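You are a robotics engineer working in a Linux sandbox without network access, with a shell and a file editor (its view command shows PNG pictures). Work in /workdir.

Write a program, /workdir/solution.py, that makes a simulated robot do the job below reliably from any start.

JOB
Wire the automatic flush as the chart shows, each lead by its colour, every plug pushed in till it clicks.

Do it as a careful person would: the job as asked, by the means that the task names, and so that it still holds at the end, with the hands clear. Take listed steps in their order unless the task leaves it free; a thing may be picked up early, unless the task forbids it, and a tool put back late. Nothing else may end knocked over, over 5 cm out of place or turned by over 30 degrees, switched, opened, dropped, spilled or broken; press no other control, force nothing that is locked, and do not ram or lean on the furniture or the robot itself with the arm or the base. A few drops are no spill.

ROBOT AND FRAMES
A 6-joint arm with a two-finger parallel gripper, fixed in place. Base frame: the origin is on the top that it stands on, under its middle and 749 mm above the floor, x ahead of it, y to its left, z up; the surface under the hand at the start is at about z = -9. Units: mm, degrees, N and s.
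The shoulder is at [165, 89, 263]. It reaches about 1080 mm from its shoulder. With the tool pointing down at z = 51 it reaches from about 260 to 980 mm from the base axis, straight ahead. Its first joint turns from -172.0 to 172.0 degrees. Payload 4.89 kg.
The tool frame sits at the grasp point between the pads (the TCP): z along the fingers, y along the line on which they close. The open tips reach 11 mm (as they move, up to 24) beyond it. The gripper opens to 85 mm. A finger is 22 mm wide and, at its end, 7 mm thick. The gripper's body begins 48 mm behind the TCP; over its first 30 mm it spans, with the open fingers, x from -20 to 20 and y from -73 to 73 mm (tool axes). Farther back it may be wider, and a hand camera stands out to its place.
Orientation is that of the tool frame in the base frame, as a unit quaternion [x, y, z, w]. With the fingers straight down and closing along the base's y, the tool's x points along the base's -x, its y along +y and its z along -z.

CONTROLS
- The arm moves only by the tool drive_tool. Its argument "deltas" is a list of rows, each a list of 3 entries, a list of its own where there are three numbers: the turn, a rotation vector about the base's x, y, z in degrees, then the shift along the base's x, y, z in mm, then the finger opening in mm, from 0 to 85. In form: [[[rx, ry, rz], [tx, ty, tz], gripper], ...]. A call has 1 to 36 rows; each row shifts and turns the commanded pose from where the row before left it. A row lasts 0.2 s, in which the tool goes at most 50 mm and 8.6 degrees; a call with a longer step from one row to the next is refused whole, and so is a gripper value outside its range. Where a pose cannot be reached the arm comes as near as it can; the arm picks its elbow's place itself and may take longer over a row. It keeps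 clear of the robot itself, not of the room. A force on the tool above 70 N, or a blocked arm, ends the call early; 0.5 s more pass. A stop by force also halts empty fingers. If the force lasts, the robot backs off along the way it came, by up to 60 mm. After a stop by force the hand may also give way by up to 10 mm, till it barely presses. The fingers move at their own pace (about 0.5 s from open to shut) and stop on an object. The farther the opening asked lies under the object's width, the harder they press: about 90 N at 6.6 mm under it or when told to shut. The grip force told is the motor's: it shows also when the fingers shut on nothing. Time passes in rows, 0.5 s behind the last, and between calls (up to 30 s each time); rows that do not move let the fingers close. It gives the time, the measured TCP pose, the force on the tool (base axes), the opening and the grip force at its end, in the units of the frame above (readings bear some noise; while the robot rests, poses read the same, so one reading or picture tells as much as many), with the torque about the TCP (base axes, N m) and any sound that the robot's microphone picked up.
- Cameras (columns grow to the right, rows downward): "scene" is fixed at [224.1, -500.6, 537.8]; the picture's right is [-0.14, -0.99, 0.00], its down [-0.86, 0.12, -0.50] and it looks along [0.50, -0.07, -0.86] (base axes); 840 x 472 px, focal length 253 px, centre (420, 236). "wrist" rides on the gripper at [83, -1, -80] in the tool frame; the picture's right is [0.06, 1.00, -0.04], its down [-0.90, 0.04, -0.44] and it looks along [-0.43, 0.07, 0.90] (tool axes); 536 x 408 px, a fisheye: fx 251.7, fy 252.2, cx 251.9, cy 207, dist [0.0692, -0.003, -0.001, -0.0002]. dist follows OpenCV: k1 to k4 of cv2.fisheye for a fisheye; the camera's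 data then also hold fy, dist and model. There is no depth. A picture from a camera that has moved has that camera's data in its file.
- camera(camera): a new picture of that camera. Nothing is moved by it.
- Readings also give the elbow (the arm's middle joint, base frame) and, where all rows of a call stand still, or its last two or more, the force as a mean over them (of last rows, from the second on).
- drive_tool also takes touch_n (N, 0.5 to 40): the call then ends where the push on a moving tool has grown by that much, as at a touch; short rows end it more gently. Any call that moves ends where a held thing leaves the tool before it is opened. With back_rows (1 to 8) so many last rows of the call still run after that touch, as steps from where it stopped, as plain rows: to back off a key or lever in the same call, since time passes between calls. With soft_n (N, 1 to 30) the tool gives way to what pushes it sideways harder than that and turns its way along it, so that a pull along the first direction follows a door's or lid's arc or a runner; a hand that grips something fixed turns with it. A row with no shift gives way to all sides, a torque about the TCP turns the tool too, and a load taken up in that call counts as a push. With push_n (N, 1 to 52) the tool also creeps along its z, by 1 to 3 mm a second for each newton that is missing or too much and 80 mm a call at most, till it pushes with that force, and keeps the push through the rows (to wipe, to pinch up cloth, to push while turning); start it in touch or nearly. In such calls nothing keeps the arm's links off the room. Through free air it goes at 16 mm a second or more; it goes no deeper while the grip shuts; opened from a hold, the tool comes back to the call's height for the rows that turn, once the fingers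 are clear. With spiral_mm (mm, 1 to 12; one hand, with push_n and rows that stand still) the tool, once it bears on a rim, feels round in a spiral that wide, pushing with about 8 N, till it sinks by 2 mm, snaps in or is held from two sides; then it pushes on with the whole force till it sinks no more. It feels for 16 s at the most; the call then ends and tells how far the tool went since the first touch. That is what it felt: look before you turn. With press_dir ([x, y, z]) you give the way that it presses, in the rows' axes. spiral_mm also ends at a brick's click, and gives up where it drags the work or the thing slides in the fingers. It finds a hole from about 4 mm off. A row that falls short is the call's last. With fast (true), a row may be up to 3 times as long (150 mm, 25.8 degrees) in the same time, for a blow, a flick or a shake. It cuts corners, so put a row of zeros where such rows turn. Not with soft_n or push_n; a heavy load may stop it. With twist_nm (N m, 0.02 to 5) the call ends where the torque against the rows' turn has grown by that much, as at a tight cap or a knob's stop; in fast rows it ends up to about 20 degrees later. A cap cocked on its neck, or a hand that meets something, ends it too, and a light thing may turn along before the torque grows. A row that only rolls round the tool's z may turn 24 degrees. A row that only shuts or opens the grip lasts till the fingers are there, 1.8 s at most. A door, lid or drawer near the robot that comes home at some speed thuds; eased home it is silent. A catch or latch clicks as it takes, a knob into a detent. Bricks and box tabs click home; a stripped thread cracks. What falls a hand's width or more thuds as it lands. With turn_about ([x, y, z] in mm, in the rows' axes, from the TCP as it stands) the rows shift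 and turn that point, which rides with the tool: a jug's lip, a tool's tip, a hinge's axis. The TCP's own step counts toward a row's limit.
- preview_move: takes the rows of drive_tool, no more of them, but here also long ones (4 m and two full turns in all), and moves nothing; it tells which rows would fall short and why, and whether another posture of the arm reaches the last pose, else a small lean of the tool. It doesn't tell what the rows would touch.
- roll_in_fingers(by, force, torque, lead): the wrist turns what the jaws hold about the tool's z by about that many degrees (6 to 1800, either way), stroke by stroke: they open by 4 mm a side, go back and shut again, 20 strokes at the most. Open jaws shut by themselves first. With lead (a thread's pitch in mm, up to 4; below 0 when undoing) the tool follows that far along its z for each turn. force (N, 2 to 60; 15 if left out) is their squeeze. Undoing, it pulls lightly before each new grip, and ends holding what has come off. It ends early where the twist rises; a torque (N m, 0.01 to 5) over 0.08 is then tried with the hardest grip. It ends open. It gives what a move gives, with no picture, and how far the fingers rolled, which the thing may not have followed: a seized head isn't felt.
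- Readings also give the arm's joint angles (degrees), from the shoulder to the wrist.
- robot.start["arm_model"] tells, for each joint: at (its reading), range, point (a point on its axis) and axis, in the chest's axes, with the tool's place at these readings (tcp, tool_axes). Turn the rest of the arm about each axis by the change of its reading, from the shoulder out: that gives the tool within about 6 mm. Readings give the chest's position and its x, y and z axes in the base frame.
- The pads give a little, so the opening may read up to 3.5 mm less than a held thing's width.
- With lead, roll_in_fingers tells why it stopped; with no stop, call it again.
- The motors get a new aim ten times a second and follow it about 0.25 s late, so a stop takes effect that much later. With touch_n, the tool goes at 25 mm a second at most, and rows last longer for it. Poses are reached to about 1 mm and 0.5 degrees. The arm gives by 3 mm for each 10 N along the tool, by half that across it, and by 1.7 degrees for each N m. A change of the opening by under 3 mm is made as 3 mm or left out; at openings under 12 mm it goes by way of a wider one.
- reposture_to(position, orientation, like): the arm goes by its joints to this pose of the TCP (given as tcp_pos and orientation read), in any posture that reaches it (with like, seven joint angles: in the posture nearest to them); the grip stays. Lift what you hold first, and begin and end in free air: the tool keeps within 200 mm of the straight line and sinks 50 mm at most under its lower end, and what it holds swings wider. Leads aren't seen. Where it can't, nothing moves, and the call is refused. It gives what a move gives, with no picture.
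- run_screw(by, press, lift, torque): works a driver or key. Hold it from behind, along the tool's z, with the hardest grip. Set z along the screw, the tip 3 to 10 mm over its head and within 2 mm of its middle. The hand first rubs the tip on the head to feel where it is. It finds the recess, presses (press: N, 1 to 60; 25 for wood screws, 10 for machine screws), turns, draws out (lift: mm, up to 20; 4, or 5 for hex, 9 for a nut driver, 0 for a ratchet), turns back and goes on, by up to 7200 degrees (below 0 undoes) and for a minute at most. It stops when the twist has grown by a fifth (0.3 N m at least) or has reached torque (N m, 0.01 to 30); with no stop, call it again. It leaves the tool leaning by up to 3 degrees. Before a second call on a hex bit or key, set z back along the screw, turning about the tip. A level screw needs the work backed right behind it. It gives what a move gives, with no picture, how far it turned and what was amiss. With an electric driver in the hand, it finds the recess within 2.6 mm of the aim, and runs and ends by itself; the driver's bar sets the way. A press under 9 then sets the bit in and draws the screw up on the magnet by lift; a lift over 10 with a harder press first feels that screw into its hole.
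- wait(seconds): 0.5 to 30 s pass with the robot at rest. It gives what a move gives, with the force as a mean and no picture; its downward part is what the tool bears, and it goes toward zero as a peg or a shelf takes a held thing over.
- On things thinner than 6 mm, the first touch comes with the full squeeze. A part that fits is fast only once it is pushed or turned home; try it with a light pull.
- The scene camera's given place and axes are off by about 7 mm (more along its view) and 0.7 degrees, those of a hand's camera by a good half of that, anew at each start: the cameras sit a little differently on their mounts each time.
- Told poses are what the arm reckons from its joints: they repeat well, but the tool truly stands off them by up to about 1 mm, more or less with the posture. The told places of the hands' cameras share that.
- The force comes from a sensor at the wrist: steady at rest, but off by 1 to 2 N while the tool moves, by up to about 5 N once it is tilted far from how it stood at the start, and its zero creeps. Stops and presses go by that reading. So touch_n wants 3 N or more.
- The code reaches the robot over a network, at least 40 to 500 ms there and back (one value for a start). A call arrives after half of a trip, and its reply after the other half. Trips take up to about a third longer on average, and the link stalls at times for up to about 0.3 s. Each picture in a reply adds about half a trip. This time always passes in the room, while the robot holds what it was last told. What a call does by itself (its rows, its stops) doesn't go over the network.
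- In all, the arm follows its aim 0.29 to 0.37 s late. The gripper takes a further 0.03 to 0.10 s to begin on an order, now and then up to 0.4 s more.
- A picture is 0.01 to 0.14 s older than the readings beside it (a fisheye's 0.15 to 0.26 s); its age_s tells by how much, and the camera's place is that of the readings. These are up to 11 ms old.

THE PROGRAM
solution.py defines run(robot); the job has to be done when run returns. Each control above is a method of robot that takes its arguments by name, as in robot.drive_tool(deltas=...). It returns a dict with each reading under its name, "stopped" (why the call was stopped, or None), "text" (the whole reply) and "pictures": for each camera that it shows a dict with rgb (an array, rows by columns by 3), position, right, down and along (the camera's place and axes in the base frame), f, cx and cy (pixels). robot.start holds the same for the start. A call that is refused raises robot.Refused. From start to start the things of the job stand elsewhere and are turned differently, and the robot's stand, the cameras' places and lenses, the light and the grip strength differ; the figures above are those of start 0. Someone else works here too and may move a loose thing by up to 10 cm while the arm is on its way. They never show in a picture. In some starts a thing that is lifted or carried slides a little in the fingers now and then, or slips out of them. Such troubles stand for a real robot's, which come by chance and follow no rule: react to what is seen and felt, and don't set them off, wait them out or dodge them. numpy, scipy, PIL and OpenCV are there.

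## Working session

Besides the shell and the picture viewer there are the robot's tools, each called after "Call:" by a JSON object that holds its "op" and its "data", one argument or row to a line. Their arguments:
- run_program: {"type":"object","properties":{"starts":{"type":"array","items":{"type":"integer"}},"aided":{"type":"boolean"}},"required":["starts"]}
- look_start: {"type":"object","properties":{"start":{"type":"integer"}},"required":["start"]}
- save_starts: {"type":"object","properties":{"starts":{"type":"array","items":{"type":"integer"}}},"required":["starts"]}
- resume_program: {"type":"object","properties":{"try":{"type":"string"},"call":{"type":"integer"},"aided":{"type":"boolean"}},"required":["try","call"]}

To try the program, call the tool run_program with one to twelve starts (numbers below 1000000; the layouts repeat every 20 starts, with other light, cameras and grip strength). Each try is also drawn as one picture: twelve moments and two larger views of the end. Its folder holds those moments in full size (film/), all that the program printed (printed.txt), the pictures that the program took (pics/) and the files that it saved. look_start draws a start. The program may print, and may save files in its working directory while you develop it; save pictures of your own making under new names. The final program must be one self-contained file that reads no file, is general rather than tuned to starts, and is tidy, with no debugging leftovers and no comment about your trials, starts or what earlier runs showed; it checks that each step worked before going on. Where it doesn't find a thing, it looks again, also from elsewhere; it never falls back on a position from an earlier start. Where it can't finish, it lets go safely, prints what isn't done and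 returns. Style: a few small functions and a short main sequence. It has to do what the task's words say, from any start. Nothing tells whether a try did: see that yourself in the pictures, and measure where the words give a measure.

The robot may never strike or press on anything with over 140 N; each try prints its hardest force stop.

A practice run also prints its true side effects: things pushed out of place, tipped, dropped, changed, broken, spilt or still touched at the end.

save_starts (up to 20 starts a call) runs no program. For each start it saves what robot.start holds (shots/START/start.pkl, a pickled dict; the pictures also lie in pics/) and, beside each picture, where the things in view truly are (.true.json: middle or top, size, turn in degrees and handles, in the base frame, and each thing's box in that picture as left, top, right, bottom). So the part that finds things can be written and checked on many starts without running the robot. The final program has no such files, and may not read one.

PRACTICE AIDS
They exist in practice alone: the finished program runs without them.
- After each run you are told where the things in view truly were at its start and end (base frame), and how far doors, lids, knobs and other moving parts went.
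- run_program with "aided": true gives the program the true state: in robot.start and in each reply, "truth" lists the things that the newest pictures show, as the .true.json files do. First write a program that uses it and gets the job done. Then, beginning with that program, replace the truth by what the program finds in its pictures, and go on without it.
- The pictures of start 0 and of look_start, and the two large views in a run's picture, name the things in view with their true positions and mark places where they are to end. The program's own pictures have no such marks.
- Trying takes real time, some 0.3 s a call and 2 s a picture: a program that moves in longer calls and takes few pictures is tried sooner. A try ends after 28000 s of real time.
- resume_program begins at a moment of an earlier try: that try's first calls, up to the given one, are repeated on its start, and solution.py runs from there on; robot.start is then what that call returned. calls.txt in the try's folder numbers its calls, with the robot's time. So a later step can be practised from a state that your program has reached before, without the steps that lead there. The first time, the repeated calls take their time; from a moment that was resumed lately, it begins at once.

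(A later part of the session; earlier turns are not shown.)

View /workdir/pics/a.jpg

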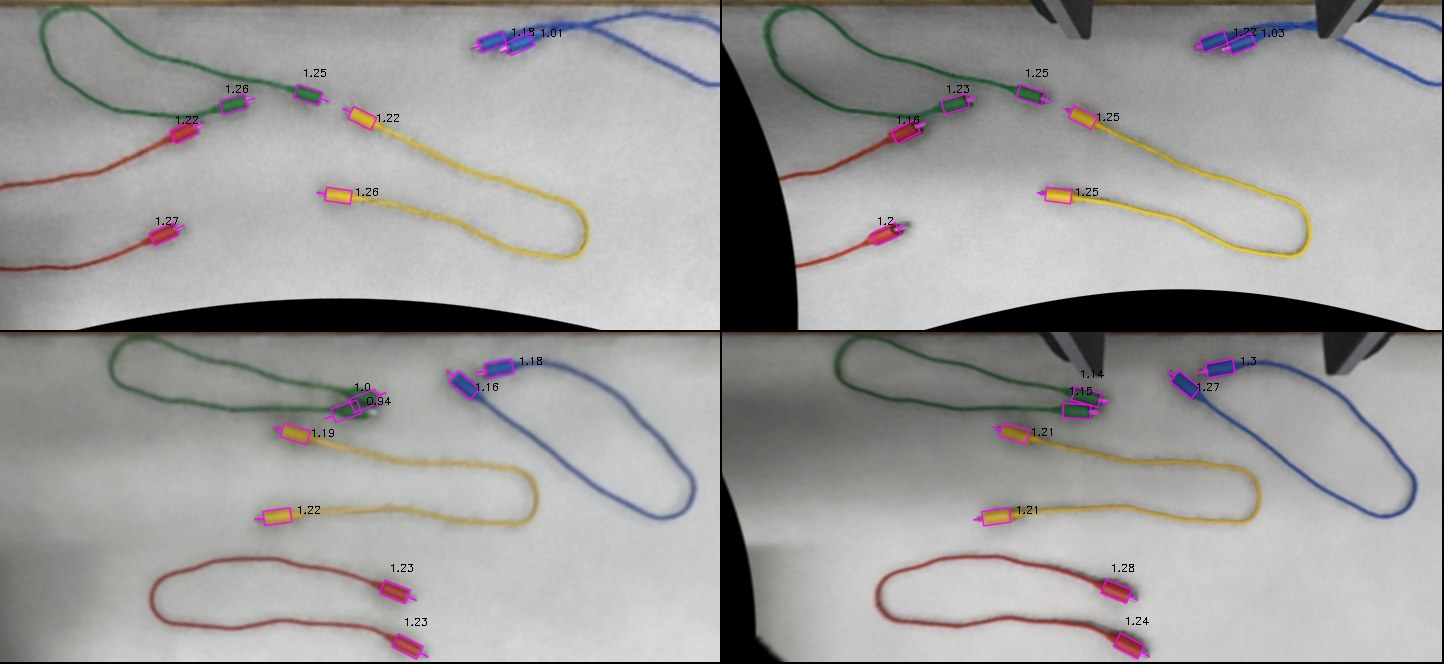

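```bash
cd /workdir && ls && ls src dev && cat src/10_base.py
```

```text
dev
pics
runs
shots
solution.py
src
start0
dev:
cal7.pkl
cam.py
crop.py
mont.py
runs.py
show.py

src:
10_base.py
20_board.py
30_sockets.py
40_chart.py
50_leads.py
debug.py
t_survey.py
"""Wire the automatic flush: find the board, read the chart, plug in every lead until it clicks."""
from dataclasses import dataclass
from itertools import permutations, product

import cv2
import numpy as np
from scipy import ndimage
from scipy.optimize import least_squares
from scipy.spatial.transform import Rotation

UP = np.array([0.0, 0.0, 1.0])
# Hue, its spread, and the saturation at which a pixel counts fully.
COLOURS = {"red": (0, 22, 0.42), "yellow": (48, 22, 0.46), "green": (138, 42, 0.33), "blue": (222, 32, 0.42)}
# A plug's proportions, in mm at a port spacing of 48 mm.
PORT_SPACING, RADIUS, HALF_BODY, PIN, RELIEF, CORD = 48.0, 7.0, 13.4, 9.0, 10.3, 4.0


class Stuck(Exception):
    """The job cannot go on."""


def heading(degrees):
    return np.array([np.cos(np.radians(degrees)), np.sin(np.radians(degrees)), 0.0])


def bearing(vector):
    return float(np.degrees(np.arctan2(vector[1], vector[0])))


def wrap(degrees):
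    return (degrees + 180.0) % 360.0 - 180.0


def at_height(point, z):
    return np.array([point[0], point[1], z], float)


# ---------------------------------------------------------------- the arm

FINGERS_DOWN = Rotation.from_euler("y", 180, degrees=True)
FIRST_AXIS = np.array([60.0, 0.0, 263.0])
SIDE_OFFSET, WRIST_OFFSET, HAND_LENGTH, ARM_LENGTH = 133.0, 100.0, 242.0, 817.0
WRIST_LIMIT, MAST_SIDES = 172.0, (-113.0, 50.0)


def attitude(yaw, pitch=0.0, roll=0.0):
    """Tool facing `yaw` with the camera behind it; pitch swings the fingers ahead, roll to the left."""
    return Rotation.from_euler("ZXY", [yaw, roll, -pitch], degrees=True) * FINGERS_DOWN


def posture(position, angles):
    """The first joint's angle at a pose, and how much length the arm has to spare there."""
    wrist = position - attitude(*angles).apply(UP) * HAND_LENGTH - FIRST_AXIS
    ahead = np.sqrt(max(wrist[0] ** 2 + wrist[1] ** 2 - SIDE_OFFSET ** 2, 1.0))
    return bearing(wrist) - bearing([ahead, SIDE_OFFSET]), ARM_LENGTH - np.hypot(ahead - WRIST_OFFSET, wrist[2])


def reachable(position):
    first_joint, spare = posture(position, (0, 0, 0))
    return MAST_SIDES[0] < first_joint < MAST_SIDES[1] and 10 < spare < 620


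def tip_length(opening):
    """How far the finger tips reach beyond the TCP."""
    return float(np.sqrt(57.5 ** 2 - (opening / 2 - 5.5) ** 2) - 33.5)


class Arm:
    def __init__(self, robot):
        self.robot, self.state = robot, robot.start
        self.opening = 85.0
        self.mount_error = np.zeros(6)
        camera = robot.start["pictures"]["wrist"]
        self.eye, self.gaze = self.rotation.inv().apply([camera["position"] - self.position, camera["along"]])

    @property
    def position(self):
        return np.array(self.state["tcp_pos"], float)

    @property
    def rotation(self):
        return Rotation.from_quat(self.state["orientation"])

    @property
    def angles(self):
        """Yaw, pitch and roll; the yaw counts whole turns as the last joint does."""
        yaw, roll, pitch = (self.rotation * FINGERS_DOWN.inv()).as_euler("ZXY", degrees=True)
        joints = self.state["joint angles"]
        return np.array([joints[0] - joints[-1] + wrap(yaw - joints[0] + joints[-1]), -pitch, roll])

    @property
    def force(self):
        return np.array(self.state.get("mean force", self.state["ft_force"]), float)

    def drive(self, steps, **options):
        rows = [[[float(a) for a in turn], [float(a) for a in shift], float(self.opening)] for turn, shift in steps]
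        for first in range(0, len(rows), 36):
            self.state = self.robot.drive_tool(deltas=rows[first:first + 36], **options)
            if self.state["stopped"]:
                return False
        return True

    def shift(self, offset, step=25.0, **options):
        count = max(1, int(np.ceil(np.linalg.norm(offset) / step)))
        return self.drive([(np.zeros(3), np.asarray(offset) / count)] * count, **options)

    def grip(self, opening):
        self.opening = opening
        self.shift(np.zeros(3))
        return self.state["width"]

    def move(self, position, yaw, pitch=0.0, roll=0.0, step=45.0, within=3.0, **options):
        """Go straight to a pose, turning the way that the last joint allows."""
        middle = posture(position, (yaw, pitch, roll))[0]
        goal = np.array([middle + np.clip(wrap(yaw - middle), -WRIST_LIMIT, WRIST_LIMIT), pitch, roll])
        for _ in range(3):
            start, offset = self.angles, position - self.position
            count = int(max(np.linalg.norm(offset) / step, np.abs(goal - start).sum() / 8.4)) + 1
            way = [attitude(*angles) for angles in np.linspace(start, goal, count + 1)]
            if not self.drive([((b * a.inv()).as_rotvec(degrees=True), offset / count)
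                               for a, b in zip(way, way[1:])], **options):
                return False
            if np.linalg.norm(position - self.position) < within:
                return True
        return np.linalg.norm(position - self.position) < 3.0

    def look(self):
        return View(self.robot.camera(camera="wrist")["pictures"]["wrist"], self.rotation, self.mount_error)

    def look_from(self, position, yaw, pitch=0.0, roll=0.0):
        """A picture from a pose, or from as near to it as the arm reaches."""
        while posture(position, (yaw, pitch, roll))[1] < 15:
            position = position - 10 * heading(bearing(position - FIRST_AXIS))
        self.move(position, yaw, pitch, roll)
        self.shift(np.zeros(3))
        return self.look()

    def look_at(self, target, distance, yaw, pitch=0.0, roll=0.0):
        return self.look_from(target - attitude(yaw, pitch, roll).apply(self.eye + distance * self.gaze),
                              yaw, pitch, roll)


# ---------------------------------------------------------------- pictures

class View:
    """A white-balanced fisheye picture and the place that it was taken from."""

    def __init__(self, picture, tool, mount_error):
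        self.picture, self.tool = picture, tool
        self.focal = np.array([picture["f"], picture["fy"]])
        self.centre = np.array([picture["cx"], picture["cy"]])
        rgb = np.asarray(picture["rgb"], np.float32)
        grey = rgb.mean(axis=2)
        self.rgb = rgb / np.median(rgb[grey >= np.percentile(grey, 65)], axis=0)
        self.correct(mount_error)

    def correct(self, mount_error):
        """Allow for the camera sitting off its told place: a shift and a turn in the tool's axes."""
        told = Rotation.from_matrix(np.array([self.picture[name] for name in ("right", "down", "along")]).T)
        self.position = self.picture["position"] + self.tool.apply(mount_error[:3])
        self.axes = (Rotation.from_rotvec(self.tool.apply(mount_error[3:]), degrees=True) * told).as_matrix()

    def stretch(self, angle):
        return 1 + sum(k * angle ** (2 * n + 2) for n, k in enumerate(self.picture["dist"]))

    def project(self, points):
        local = (points - self.position) @ self.axes
        radius = np.hypot(local[..., 0], local[..., 1]) + 1e-9
        angle = np.minimum(np.arctan2(radius, local[..., 2]), 1.6)
        return self.centre + self.focal * local[..., :2] * (angle * self.stretch(angle) / radius)[..., None]

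    def ray(self, pixels):
        flat = (pixels - self.centre) / self.focal
        angle = radius = np.linalg.norm(flat, axis=-1, keepdims=True) + 1e-9
        for _ in range(8):
            angle = radius / self.stretch(angle)
        return np.concatenate([flat * np.sin(angle) / radius, np.cos(angle)], axis=-1) @ self.axes.T

    def on_plane(self, pixel, point, normal):
        ray = self.ray(pixel)
        return self.position + ray * ((point - self.position) @ normal) / (ray @ normal)

    def sample(self, points, image=None):
        """The picture's values at a grid of points."""
        pixels = self.project(points).astype(np.float32)
        return cv2.remap(self.rgb if image is None else image, pixels[..., 0], pixels[..., 1], cv2.INTER_LINEAR)


def grid(origin, across, down, columns, rows):
    return origin + columns[None, :, None] * across + rows[:, None, None] * down


def span(half, step):
    return np.arange(-half, half + step / 2, step)


def hue_and_saturation(rgb):
    hue = cv2.cvtColor(rgb, cv2.COLOR_RGB2HSV)[..., 0]
    return hue, np.ptp(rgb, axis=2) / (rgb.max(axis=2) + 0.06)


def colour_masks(rgb):
    hue, saturation = hue_and_saturation(rgb)
    return {colour: np.clip(1.5 * saturation / full - 0.5, 0, 1) * (np.abs(wrap(hue - middle)) < spread)
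            for colour, (middle, spread, full) in COLOURS.items()}
```

```bash
cd /workdir && cat src/20_board.py src/30_sockets.py src/40_chart.py
```

```text
# ---------------------------------------------------------------- the board

@dataclass
class Board:
    """`origin` is the middle of the front edge at the table's height; `yaw` looks into the sockets."""
    origin: np.ndarray
    yaw: float
    length: float
    scale: float = 1.0
    sockets: tuple = ()

    @property
    def axes(self):
        return np.array([heading(self.yaw - 90), -heading(self.yaw), UP])

    def point(self, right, out, up):
        return self.origin + np.array([right, out, up]) @ self.axes

    def local(self, points):
        return (points - self.origin) @ self.axes.T


def woodiness(view):
    hue, saturation = hue_and_saturation(view.rgb)
    return (np.clip((saturation - 0.10) / 0.15, 0, 1) * (np.abs(hue - 33) < 27)).astype(np.float32)


def plank_score(top):
    """How much wood a strip as wide as the board holds, beginning at each row."""
    inside = ndimage.uniform_filter1d(top, 22, axis=0, origin=-10)
    beside = ndimage.uniform_filter1d(top, 8, axis=0)
    return np.sqrt(inside.clip(0)) - np.roll(beside, 6, axis=0) - np.roll(beside, -28, axis=0)


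def edge_score(top):
    return (top - np.roll(top, 2, axis=0)).clip(0)


def spot_board(view, middle, yaws, rate):
    """The long straight strip of wood that faces the robot, and how well it shows."""
    wood, steps, best = woodiness(view), span(700, 4.0), (0.0, None)
    for yaw in yaws:
        points = grid(at_height(middle, 0), heading(yaw - 90), heading(yaw), steps, steps)
        top = view.sample(points, wood)
        score = ndimage.uniform_filter1d(rate(top) * (points @ heading(yaw) > 100), 200, axis=1, mode="constant")
        row, column = np.unravel_index(score.argmax(), score.shape)
        if score[row, column] > best[0]:
            strip = (top[row:row + 5].max(axis=0) > 0.5) & (np.abs(steps - steps[column]) < 520)
            runs = ndimage.label(ndimage.binary_closing(strip, np.ones(60)) | strip)[0]
            ends = points[row, runs == np.bincount(runs, strip).argmax()][[0, -1]]
            best = score[row, column], Board(ends.mean(axis=0), yaw, np.linalg.norm(ends[1] - ends[0]))
    return best


def find_board(arm):
    """Look round from high up, then again from straight before the board."""
    first = np.clip(bearing(arm.position), -65, 40)
    arm.shift(UP * max(0.0, 380 - arm.position[2]), 45)
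    arm.move(at_height(heading(first) * min(np.hypot(*arm.position[:2]), 760), 400), arm.angles[0])
    for direction in [first] + sorted(range(-80, 41, 40), key=lambda other: abs(abs(other - first) - 40)):
        view = arm.look_from(at_height(460 * heading(direction), 480), direction, -10)
        score, board = spot_board(view, 600 * heading(direction), direction + span(130, 2.0), plank_score)
        print('rough', score, board)  # dbg
        for _ in range(3):
            if score < 0.12:
                break
            view, before = arm.look_from(board.point(0, 190, 370), board.yaw, 10), board
            score, board = spot_board(view, board.origin, board.yaw + span(20, 0.25), edge_score)
            print(score, board)  # dbg
            if score > 0.55 and board.length > 600 and np.linalg.norm(board.origin - before.origin) < 70:
                return board
    raise Stuck("the board was not found")


# ---------------------------------------------------------------- the sockets

@dataclass(eq=False)
class Socket:
    position: np.ndarray
    colour: str = ""
    plugged: bool = False


def socket_templates():
    """A dark hole in a pale case, and a bright rim in a dark one, at 0.5 mm a pixel."""
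    radius = np.hypot(*np.meshgrid(span(8, 0.5), span(8, 0.5)))
    hole = -np.clip((3.2 - radius) / 2.0 + 0.5, 0, 1)
    return hole.astype(np.float32), (np.exp(-(radius - 3.5) ** 2 / 1.4) + 0.3 * hole).astype(np.float32)


def peak(score):
    """Column and row of the highest value, to a fraction of a pixel."""
    padded = np.pad(score, 1, mode="reflect")
    row, column = np.unravel_index(score.argmax(), score.shape)
    lines = padded[row + 1, column:column + 3], padded[row:row + 3, column + 1]
    return np.array([column, row]) + [(a - c) / (2 * min(a - 2 * b + c, -1e-9)) for a, b, c in lines]


def spot_sockets(view, board, middle, wide, high, count=1):
    """The likeliest sockets on the upright plane through `middle`."""
    points = grid(middle, board.axes[0], UP, span(wide + 8, 0.5), span(high + 8, 0.5))
    grey = cv2.GaussianBlur(np.sqrt(view.sample(points).mean(axis=2)), (0, 0), 0.8)
    score = np.max([cv2.matchTemplate(grey, shape, cv2.TM_CCOEFF_NORMED) for shape in socket_templates()], axis=0)
    found = []
    while len(found) < count and score.max() > 0.68:
        column, row = peak(score)
        found.append(middle + (column / 2 - wide) * board.axes[0] + (row / 2 - high) * UP)
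        score[:, max(0, int(column) - 60):int(column) + 60] = 0
    return sorted(found, key=lambda point: point @ board.axes[0])


def triangulate(arm, board, views, sockets):
    """Fit the sockets and the camera's mounting to all views; None unless they agree and form a row."""
    for radius in (14, 4):
        seen = [(view, index, view.project(point)) for view in views for index, socket in enumerate(sockets)
                if np.linalg.norm(socket - view.position) < 330
                for point in spot_sockets(view, board, socket, radius, radius)]

        def misfit(values):
            for view in views:
                view.correct(values[:6])
            places = values[6:].reshape(-1, 3)
            return np.concatenate([view.project(places[index]) - pixel for view, index, pixel in seen]
                                  + [values[:3] / 10, values[3:6], (values[6:] - np.ravel(sockets)) / 1000])

        fit = least_squares(misfit, np.r_[arm.mount_error, np.ravel(sockets)], loss="soft_l1", f_scale=0.5)
        errors = np.linalg.norm(misfit(fit.x)[:2 * len(seen)].reshape(-1, 2), axis=1)
        sockets = fit.x[6:].reshape(-1, 3)
    support = np.bincount([index for _, index, _ in seen], errors < 1.5, len(sockets))
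    print('mount', fit.x[:6], 'rms', np.sqrt(np.mean(errors ** 2)).round(2), errors.max().round(2), support)  # dbg
    if support.min() < 2 or np.linalg.svd(sockets - sockets.mean(axis=0))[1][1] > 4:
        return None
    arm.mount_error = fit.x[:6]
    return sockets


def find_sockets(arm, board):
    """Measure the eight sockets, set the board's frame on them, and return the views that show them."""
    views = []
    for swing, nearer in ((0, 0), (7, 12), (-7, -25)):
        guesses = []
        for side, count, poses in ((0, 4, ((0, 45, 230), (-40, 25, 230), (0, 0, 200), (40, 25, 230))),
                                   (-1, 2, ((5, 25, 200), (30, 30, 225), (-20, 15, 215))),
                                   (1, 2, ((-5, 25, 200), (20, 15, 215), (-30, 30, 225)))):
            middle = board.point(side * board.length * 0.34, 0, 47)
            fresh = [arm.look_at(middle + 8 * UP, distance - nearer, board.yaw + turn + swing, pitch)
                     for turn, pitch, distance in poses]
            guesses += max((spot_sockets(view, board, middle, 125, 22, count) for view in fresh), key=len)
            views += fresh
        places = triangulate(arm, board, views, guesses) if len(guesses) == 8 else None
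        if places is not None:
            board.sockets = tuple(Socket(place) for place in places)
            board.yaw = bearing(places[-1] - places[0]) + 90
            board.scale = np.linalg.norm(places[5] - places[2]) / (3 * PORT_SPACING)
            board.origin = at_height(places.mean(axis=0), 0)
            return views
    raise Stuck("the sockets were not found")


# ---------------------------------------------------------------- the chart

def lettering(rgb):
    """The print in a patch, cut to its bounds and brought to one size; frames and edges are left out."""
    grey = cv2.GaussianBlur(rgb.mean(axis=2), (0, 0), 0.7)
    middle = grey[:, grey.shape[1] // 4:-grey.shape[1] // 4]
    ground = np.median(middle[-4:])
    ink = np.clip((grey - ground) * np.sign(middle[len(grey) // 2].mean() - ground), 0, None)
    ink = np.clip(ink - ndimage.maximum_filter1d(ink[-4:].max(axis=0), 5), 0, None)
    parts = ndimage.label(ink > 0.45 * np.percentile(ink, 98))[0]
    letters = ~np.isin(parts, np.r_[0, parts[0], parts[-1]]) & (np.bincount(parts.ravel())[parts] > 30)
    letters &= np.isin(parts, parts[int(0.4 * len(parts)):int(0.6 * len(parts))])
    if not letters.any():
        return np.zeros((14, 64))
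    shape = cv2.resize(ink[ndimage.find_objects(letters.astype(int))[0]], (64, 14), interpolation=cv2.INTER_AREA)
    shape = cv2.GaussianBlur(shape, (0, 0), 1.0)
    shape -= shape.mean()
    return shape / (np.linalg.norm(shape) + 1e-9)


def chart_rows(view, board):
    """For each colour's line on the chart, the print at its left end and at its right end."""
    down = np.array([0, 0.5, -0.866]) @ board.axes
    page = view.sample(grid(board.point(0, -170, 150), board.axes[0], down, span(380, 0.5), span(150, 0.5)))
    lines = []
    for mask in colour_masks(page).values():
        parts, bars = ndimage.label(mask > 0.1)[0], []
        for label, box in enumerate(ndimage.find_objects(parts), 1):
            rows, columns = np.nonzero(parts[box] == label)
            if 120 < np.ptp(columns) < 440 and np.ptp(columns) > 3 * np.ptp(rows):
                ends = np.array([0, columns.max()])
                bars.append(np.c_[ends + box[1].start, np.polyval(np.polyfit(columns, rows, 1), ends) + box[0].start])
        lines.append(bars)
    if not all(lines):
        return None
    ends = np.array(min(product(*lines), key=lambda bars: np.ptp(bars, axis=0).sum()))
    levels = 80 + 96 * ends[:, 0, 1].argsort().argsort()
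    square = cv2.findHomography(ends.reshape(-1, 2), np.array([[x, y] for y in levels for x in (100.0, 400.0)]))[0]
    if square is None:
        return None
    page = cv2.warpPerspective(page, square, (680, 450))
    view.page = page  # dbg
    return [(lettering(page[y - 38:y + 38, 25:90]), lettering(page[y - 25:y + 25, 408:616])) for y in levels]


def pair_up(printed, labels):
    """Which label each print on the chart reads like; None where that isn't clear."""
    alike = np.array([[max(np.sum(shape * seen) for seen in label) for label in labels] for shape in printed])
    ranked = sorted((alike[range(4), order].sum(), order) for order in permutations(range(4)))
    print(alike[range(4), ranked[-1][1]].round(2), round(ranked[-1][0] - ranked[-2][0], 2))  # dbg
    return ranked[-1][1] if ranked[-1][0] > 2.0 and ranked[-1][0] - ranked[-2][0] > 0.2 else None


def labels_over(sockets, views, board, wide):
    """The print over each socket, as the nearest views show it."""
    patch = grid(20 * UP, board.axes[0], -UP, span(wide, 0.5), span(11, 0.5))
    return [[lettering(view.sample(socket.position + patch))
             for view in sorted(views, key=lambda view: np.linalg.norm(view.position - socket.position))[:4]]
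            for socket in sockets]


def read_chart(arm, board, views):
    """Give each socket its colour, by matching the chart's numbers and words with the labels on the cases."""
    ports, devices = board.sockets[2:6], board.sockets[:2] + board.sockets[6:]
    labels = labels_over(ports, views, board, 12), labels_over(devices, views, board, 44)
    for right, distance, pitch in ((0, 360, 28), (-70, 330, 20), (70, 330, 20), (0, 310, 30), (0, 420, 35)):
        rows = chart_rows(arm.look_at(board.point(right, -170, 160), distance, board.yaw, pitch), board)
        orders = [pair_up(printed, seen) for printed, seen in zip(zip(*rows), labels)] if rows else [None]
        if all(orders):
            for colour, port, device in zip(COLOURS, *orders):
                ports[port].colour = devices[device].colour = colour
            print([socket.colour for socket in board.sockets])  # dbg
            return
    raise Stuck("the chart could not be read")
```

```bash
cd /workdir && cat src/50_leads.py src/t_survey.py src/debug.py dev/runs.py dev/show.py
```

```text
# ---------------------------------------------------------------- the leads on the table

@dataclass(eq=False)
class Plug:
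    """`centre` is the middle of the coloured body; the pin points along `yaw`."""
    colour: str
    centre: np.ndarray
    yaw: float
    score: float = 0.0  # dbg


def half_width(along):
    """Half the width of a plug's coloured part, along it from the middle of its body."""
    return np.interp(along, [-HALF_BODY - RELIEF, -HALF_BODY - 0.1, -HALF_BODY, HALF_BODY, HALF_BODY + 0.1],
                     [CORD / 2, RADIUS / 2, RADIUS, RADIUS, 0])


def plug_pattern():
    """Points on and around a plug, weighted by whether its colour belongs there; a full match gives 1.4."""
    along, across = (axis.ravel() for axis in np.meshgrid(np.arange(-29.5, 20), span(10.5, 1.0)))
    outside = np.abs(across) - half_width(along)
    zones = (((outside < 0) & (along > -HALF_BODY), 1.0), ((outside < 0) & (along < -HALF_BODY), 0.4),
             ((along > HALF_BODY + 0.5) & (outside < 6), -0.4),
             ((outside > 0.4) & (outside < 4.5) & (along < HALF_BODY) & (along > -22), -0.5))
    weights = sum(zone * total / zone.sum() for zone, total in zones)
    return along[weights != 0], across[weights != 0], weights[weights != 0]


class Tabletop:
    """The table before the board as one view shows it, a millimetre to the pixel, and the loose plugs on it."""
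    WIDE, DEEP = 560, 520
    PATTERN = plug_pattern()

    def __init__(self, view, board):
        self.view, self.board = view, board
        self.points = grid(board.point(0, 0, RADIUS * board.scale), *board.axes[:2],
                           span(self.WIDE, 1.0), np.arange(self.DEEP))
        rgb = view.sample(self.points)
        self.rgb = rgb  # dbg
        self.masks = colour_masks(rgb)
        self.bare = (sum(self.masks.values()) < 0.3) & (rgb.mean(axis=2) > 0.4)
        for mask in self.masks.values():
            mask[:3] = 0
            bulky = cv2.erode(np.uint8(mask > 0.3), np.ones((31, 31)))
            mask[cv2.dilate(bulky, np.ones((65, 65))) > 0] = 0
        self.plugs = [plug for colour in COLOURS for plug in self.find_plugs(colour)]

    def at(self, image, points):
        local = self.board.local(points)
        return ndimage.map_coordinates(image, [local[..., 1], local[..., 0] + self.WIDE], np.float32, order=1)

    def match(self, mask, centres, yaw):
        along, across, weights = self.PATTERN
        shape = (np.outer(along, heading(yaw)) + np.outer(across, heading(yaw + 90))) * self.board.scale
        return self.at(mask, centres[:, None] + shape) @ weights

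    def outline(self, plug, margin, tail=0.0):
        """The pixels of a plug with its pin, and of so much cord."""
        offset = (self.points - plug.centre) / self.board.scale
        along, across = offset @ heading(plug.yaw), offset @ heading(plug.yaw + 90)
        return ((np.abs(across) < np.maximum(half_width(along), CORD / 2) + margin)
                & (along < HALF_BODY + PIN + margin) & (along > -HALF_BODY - RELIEF - tail))

    def find_plugs(self, colour):
        mask, plugs = self.masks[colour], []
        seeds = self.points[::2, ::2][cv2.blur(mask, (9, 9))[::2, ::2] > 0.72]
        for socket in self.board.sockets:
            if socket.plugged:
                pixel = self.view.project(socket.position + HALF_BODY * self.board.axes[1])
                seeds = seeds[np.linalg.norm(seeds - self.view.on_plane(pixel, self.points[0, 0], UP), axis=1) > 20]
        seeds, yaws = seeds[::len(seeds) // 1500 + 1], np.arange(0.0, 360.0, 10.0)
        scores = np.array([self.match(mask, seeds, yaw) for yaw in yaws])
        while len(plugs) < len(free_sockets(self.board, colour)) and scores.max(initial=0) > 0.85:
            turn, seed = np.unravel_index(scores.argmax(), scores.shape)
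            near = grid(seeds[seed], *self.board.axes[:2], span(2, 0.4), span(2, 0.4)).reshape(-1, 3)
            turns = yaws[turn] + span(9, 1.0)
            fine = np.array([self.match(mask, near, yaw) for yaw in turns])
            weights = np.exp((fine - fine.max()) / 0.005)
            centre, yaw = np.average(near, 0, weights.sum(axis=0)), np.average(turns, 0, weights.sum(axis=1))
            plugs.append(Plug(colour, centre, yaw))
            plugs[-1].score = round(float(fine.max()), 2)  # dbg
            scores[:, (np.abs((seeds - centre) @ heading(yaw)) < 22)
                   & (np.abs((seeds - centre) @ heading(yaw + 90)) < 9)] = 0
        return plugs

    def room(self):
        """How far each pixel is from anything but bare table."""
        return cv2.distanceTransform(np.uint8(ndimage.median_filter(self.bare, 3)), cv2.DIST_L2, 3)


def free_sockets(board, colour=None):
    return [socket for socket in board.sockets if not socket.plugged and colour in (None, socket.colour)]


def run(robot):
    arm = Arm(robot)
    board = find_board(arm)
    print(board)
    _pickle.dump(vars(board),open('board.pkl','wb'))
    arm.look_from(board.point(0, 70, 290), board.yaw, 40)
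    L=board.length*0.35
    for right, turn, pitch, dist in ((0,0,45,230),(0,-40,25,230),(0,0,0,200),(0,40,25,230),
            (-L,30,30,225),(-L,5,25,200),(-L,-20,15,215),(L,20,15,215),(L,-5,25,200),(L,-30,30,225)):
        arm.look_at(board.point(right, 0, 42), dist, board.yaw + turn, pitch)
    for right in (110,-110):
        arm.look_from(board.point(right, 110, 190), board.yaw, -10)


# ---- development log
import pickle as _pickle
_STD=('stopped', 'text', 'time_s', 'tcp_pos', 'orientation', 'ft_force', 'torque', 'width', 'gripper_force', 'joint angles', 'elbow', "joints allow a turn about the tool's z of", 'chest position', 'chest axes', 'truth', 'pictures','mean force')
_LOG=None
import builtins as _b, sys as _sys
def print(*a):
    np.set_printoptions(precision=2,suppress=True,linewidth=200,legacy='1.25')
    if _LOG: _b.print('##',*a,file=_LOG,flush=True)
    else: _b.print(*a)
class _Spy:
    def __init__(s,r): s.r=r; s.start=r.start; s.n=0; s.last=r.start; s.pics=[]
    def __getattr__(s,name):
        def call(**kw):
            r=getattr(s.r,name)(**kw); s.n+=1
            f=_sys._getframe(1); who=[]
            while f and f.f_code.co_name!='run': who.append(f.f_code.co_name); f=f.f_back
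            who='/'.join(w for w in who[::-1] if w!='drive')
            if name=='camera':
                p=dict(r['pictures'][kw['camera']]); p.pop('rgb')
                s.pics.append(dict(n=s.n,who=who,cam=kw['camera'],pic=p,state={k:v for k,v in s.last.items() if k not in('pictures','text','truth')},truth=r.get('truth')))
                _pickle.dump(s.pics,open('views.pkl','wb'))
                _b.print(s.n,'PIC',len(s.pics)-1,who,file=_LOG,flush=True)
            elif 'tcp_pos' in r:
                s.last=r
                _b.print(s.n,who,r['time_s'],r['tcp_pos'],'q7',r['joint angles'][-1],'F',r.get('mean force',r['ft_force']),'w',r['width'],(r['stopped'] or '')[:60],{k:r[k] for k in r if k not in _STD and not k.startswith('stopped')} or '',file=_LOG,flush=True)
            return r
        return call
_run=run
def run(robot):
    global _LOG
    _LOG=open('log.txt','w')
    _run(_Spy(robot))
import sys,glob,pickle,cv2,numpy as np,types
from scipy.spatial.transform import Rotation
np.set_printoptions(precision=2,suppress=True,linewidth=200,legacy='1.25')
def core():
    m=types.ModuleType('core'); sys.modules['core']=m
    for f in sorted(glob.glob('/workdir/src/[0-9]*.py')): exec(compile(open(f).read(),f,'exec'),m.__dict__)
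    return m
S=core()
def folder(n): a,b=str(n).split("_"); return f"/workdir/runs/{int(a):03d}_start{b}"
def views(n,err=None):
    d=folder(n); recs=pickle.load(open(d+'/views.pkl','rb'))
    files=[f for f in sorted(glob.glob(d+'/pics/*.png'),key=lambda f:int(f.split('/')[-1].split('_')[0])) if not f.split('/')[-1].startswith('000')]
    assert len(files)==len(recs),(len(files),len(recs))
    out=[]
    for r,f in zip(recs,files):
        p=dict(r['pic']); p['rgb']=cv2.imread(f)[:,:,::-1].copy()
        v=S.View(p,Rotation.from_quat(r['state']['orientation']),np.zeros(6) if err is None else np.array(err)) if r['cam']=='wrist' else types.SimpleNamespace(picture=p)
        v.rec=r; v.file=f; out.append(v)
    return out
def u8(x): return np.clip(x*200,0,255).astype(np.uint8) if x.dtype!=np.uint8 else x
def sheet(ims,cols,path='/workdir/pics/a.jpg',sc=1):
    ims=[u8(i) for i in ims]; ims=[np.dstack([i]*3) if i.ndim==2 else i for i in ims]
    if sc!=1: ims=[cv2.resize(i,None,fx=sc,fy=sc,interpolation=cv2.INTER_AREA if sc<1 else cv2.INTER_CUBIC) for i in ims]
    h=max(i.shape[0] for i in ims)+2; w=max(i.shape[1] for i in ims)+2
    ims=[cv2.copyMakeBorder(i,0,h-i.shape[0],0,w-i.shape[1],0) for i in ims]
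    while len(ims)%cols: ims.append(np.zeros_like(ims[0]))
    cv2.imwrite(path,np.vstack([np.hstack(ims[i:i+cols]) for i in range(0,len(ims),cols)])[:,:,::-1],[1,88] if path.endswith('jpg') else [])
def board(n): return S.Board(**pickle.load(open(folder(n)+'/board.pkl','rb')))
def batch(k): return [f"{k}_{d.split('start')[1]}" for d in sorted(glob.glob(f'/workdir/runs/{k:03d}_*'))]
from runs import *
def draw(top):
    im=u8(top.rgb).copy()
    for p in top.plugs:
        k=top.board.scale; d=S.heading(p.yaw)*k; e=S.heading(p.yaw+90)*k
        P=np.array([p.centre+a*d+b*e for a,b in ((-13.4,7),(13.4,7),(13.4,0),(22.4,0),(13.4,0),(13.4,-7),(-13.4,-7))]); L=top.board.local(P)[:,:2]+[top.WIDE,0]
        cv2.polylines(im,[np.int32(L*16)],True,(255,0,255),1,cv2.LINE_AA,4); cv2.putText(im,str(p.score),tuple(np.int32(L[0]+[5,-8])),0,.35,(0,0,0))
    return im
```

```bash
cd /workdir; ls runs; ls runs/003_start0 runs/003_start0/pics; cat runs/003_start0/printed.txt | head -80; cat shots/0/pics/000_wrist.true.json | head -80
```

```text
002_start0
003_start0
004_start0
006_start0
006_start3
006_start4
006_start6
007_start40
007_start41
007_start42
007_start43
007_start44
007_start45
007_start47
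007_start48
007_start49
007_start6
runs/003_start0:
calls.txt
film
film.png
pics
printed.txt
solution.py

runs/003_start0/pics:
000_scene.json
000_scene.png
000_wrist.json
000_wrist.png
006_wrist.json
006_wrist.png
008_wrist.json
008_wrist.png
011_wrist.json
011_wrist.png
013_wrist.json
013_wrist.png
016_wrist.json
016_wrist.png
017_scene.json
017_scene.png
020_wrist.json
020_wrist.png
021_scene.json
021_scene.png
above | time_s: 2.5 tcp_pos: [563.5, -252.8, 26.2] ft_force: [0.9, -0.2, -0.4] torque: [0.03, 0.12, 0.01] width: 29.9 gripper_force: 0.1 | stopped None []
touch | time_s: 4.7 tcp_pos: [564.3, -253.1, 14.6] ft_force: [1.0, -0.3, 1.0] torque: [0.05, 0.13, 0.01] width: 29.9 gripper_force: 0.2 stopped in row 8: the force on the tool changed by as much as was asked; the commanded pose now lies on the row's line, as far along as the tool got | stopped stopped in row 8: the force on the tool changed by as much as was asked; the commanded pose now lies on the row's line, as far along as the tool got ['stopped in row 8']
up | time_s: 5.6 tcp_pos: [564.4, -253.0, 17.8] ft_force: [0.8, -0.6, -0.3] torque: [0.08, 0.11, 0.0] width: 29.9 gripper_force: 0.0 | stopped None []
close | time_s: 6.8 tcp_pos: [564.4, -253.0, 17.8] ft_force: [0.7, -0.3, 0.2] mean force: [0.7, -0.12, -0.01] torque: [0.05, 0.12, -0.01] width: 13.6 gripper_force: 90.0 | stopped None ['mean force']
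lift | time_s: 8.0 tcp_pos: [563.9, -253.0, 58.4] ft_force: [0.9, -0.2, -0.6] torque: [0.03, 0.12, -0.03] width: 13.6 gripper_force: 90.0 | stopped None []
pre | time_s: 10.8 tcp_pos: [609.0, -332.5, 58.6] ft_force: [0.5, 0.3, 0.2] torque: [-0.04, 0.1, 0.0] width: 13.6 gripper_force: 89.4 | stopped None []
touch | time_s: 14.0 tcp_pos: [610.9, -354.4, 59.8] ft_force: [2.7, -2.8, 1.4] torque: [-0.14, 0.01, 0.04] width: 13.6 gripper_force: 89.8 stopped in row 13: the force on the tool changed by as much as was asked; the commanded pose now lies on the row's line, as far along as the tool got | stopped stopped in row 13: the force on the tool changed by as much as was asked; the commanded pose now lies on the row's line, as far along as the tool got ['stopped in row 13']
spiral | time_s: 26.9 tcp_pos: [614.1, -362.0, 63.6] ft_force: [1.9, 1.6, 1.2] mean force: [-0.7, 13.8, 1.56] torque: [-0.08, 0.04, 0.03] width: 13.6 gripper_force: 90.0 the tool went since the first touch: [3.3, -6.3, 3.6] stopped in row 5: it sank and bears again, or is held from two sides; the commanded pose is now the measured one | stopped stopped in row 5: it sank and bears again, or is held from two sides; the commanded pose is now the measured one ['mean force', 'the tool went since the first touch', 'stopped in row 5']
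[{'name': 'yellow plug', 'centre': [613.0, -365.0, 43.0], 'size': [14.0, 14.0, 45.0], 'yaw': 125.0, 'tilt': 81, 'foot_top_z': [32.0, 54.0]}, {'name': 'yellow plug', 'centre': [598.0, -333.0, -2.0], 'size': [14.0, 14.0, 45.0], 'yaw': 90.0, 'tilt': 90, 'foot_top_z': [-10.0, 6.0]}]
open | time_s: 28.2 tcp_pos: [614.1, -361.9, 63.6] ft_force: [0.5, -0.2, 0.6] mean force: [0.6, 0.44, 0.6] torque: [0.01, 0.08, 0.0] width: 30.3 gripper_force: 0.1 | stopped None ['mean force']
up | time_s: 29.1 tcp_pos: [614.5, -362.1, 103.4] ft_force: [0.7, 0.3, 0.5] torque: [-0.06, 0.09, -0.01] width: 30.3 gripper_force: 0.1 | stopped None []
[{'name': 'yellow plug', 'centre': [612.0, -365.0, 41.0], 'size': [14.0, 14.0, 45.0], 'yaw': 155.0, 'tilt': 87, 'foot_top_z': [33.0, 50.0]}, {'name': 'yellow plug', 'centre': [599.0, -333.0, -2.0], 'size': [14.0, 14.0, 45.0], 'yaw': 89.0, 'tilt': 90, 'foot_top_z': [-10.0, 6.0]}]
{"time_s": 0.0, "things": [{"name": "yellow lead", "centre": [425.0, -259.0, -6.0], "corners": [[550.0, -251.0, -2.0], [323.0, -228.0, -7.0], [324.0, -268.0, -7.0], [543.0, -302.0, -2.0]], "top_z": -2.0, "box": [248, 26, 316, 166]}, {"name": "yellow plug", "centre": [571.0, -254.0, -2.0], "size": [14.0, 14.0, 45.0], "yaw": -98.0, "tilt": 90, "foot_top_z": [-9.0, 5.0], "box": [271, 165, 281, 188]}, {"name": "yellow plug", "centre": [563.0, -305.0, -2.0], "size": [14.0, 14.0, 45.0], "yaw": 81.0, "tilt": 90, "foot_top_z": [-9.0, 5.0], "box": [243, 159, 252, 184]}, {"name": "red lead", "centre": [838.0, -68.0, -6.0], "corners": [[942.0, -68.0, -7.0], [934.0, -32.0, -7.0], [740.0, -83.0, -2.0], [712.0, -132.0, -2.0]], "top_z": -2.0, "box": [322, 244, 350, 312]}, {"name": "red plug", "centre": [720.0, -91.0, -2.0], "size": [14.0, 14.0, 45.0], "yaw": -69.0, "tilt": 90, "foot_top_z": [-9.0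, 5.0], "box": [337, 239, 345, 256]}, {"name": "red plug", "centre": [694.0, -143.0, -2.0], "size": [14.0, 14.0, 45.0], "yaw": -60.0, "tilt": 90, "foot_top_z": [-9.0, 5.0], "box": [317, 228, 326, 246]}, {"name": "green lead", "centre": [831.0, -187.0, -6.0], "corners": [[932.0, -168.0, -7.0], [918.0, -128.0, -7.0], [693.0, -177.0, -2.0], [740.0, -277.0, -2.0]], "top_z": -2.0, "box": [255, 237, 313, 314]}, {"name": "green plug", "centre": [673.0, -179.0, -2.0], "size": [14.0, 14.0, 45.0], "yaw": -82.0, "tilt": 90, "foot_top_z": [-9.0, 5.0], "box": [303, 217, 311, 237]}, {"name": "green plug", "centre": [719.0, -279.0, -2.0], "size": [14.0, 14.0, 45.0], "yaw": 96.0, "tilt": 90, "foot_top_z": [-9.0, 5.0], "box": [252, 236, 259, 255]}, {"name": "blue lead", "centre": [306.0, -194.0, -5.0], "corners": [[415.0, -146.0, -2.0], [212.0, -173.0, -7.0], [203.0, -217.0, -7.0], [434.0, -258.0, -2.0]], "top_z": -2.0, "box": [274, -40, 370, 103]}, {"name": "blue plug", "centre": [432.0, -158.0, -2.0], "size": [14.0, 14.0, 45.0], "yaw": -124.0, "tilt": 90, "foot_top_z": [-9.0, 5.0], "box": [328, 91, 351, 116]}, {"name": "blue plug", "centre": [455.0, -257.0, -2.0], "size": [14.0, 14.0, 45.0], "yaw": 92.0, "tilt": 90, "foot_top_z": [-10.0, 5.0], "box": [275, 97, 286, 125]}, {"name": "wiring chart", "centre": [517.0, -591.0, 115.0], "size": [391.0, 179.0, 247.0], "yaw": 179.0, "tilt": 0, "foot_top_z": [-9.0, 238.0], "box": [-50, -52, 177, 342]}]}
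```

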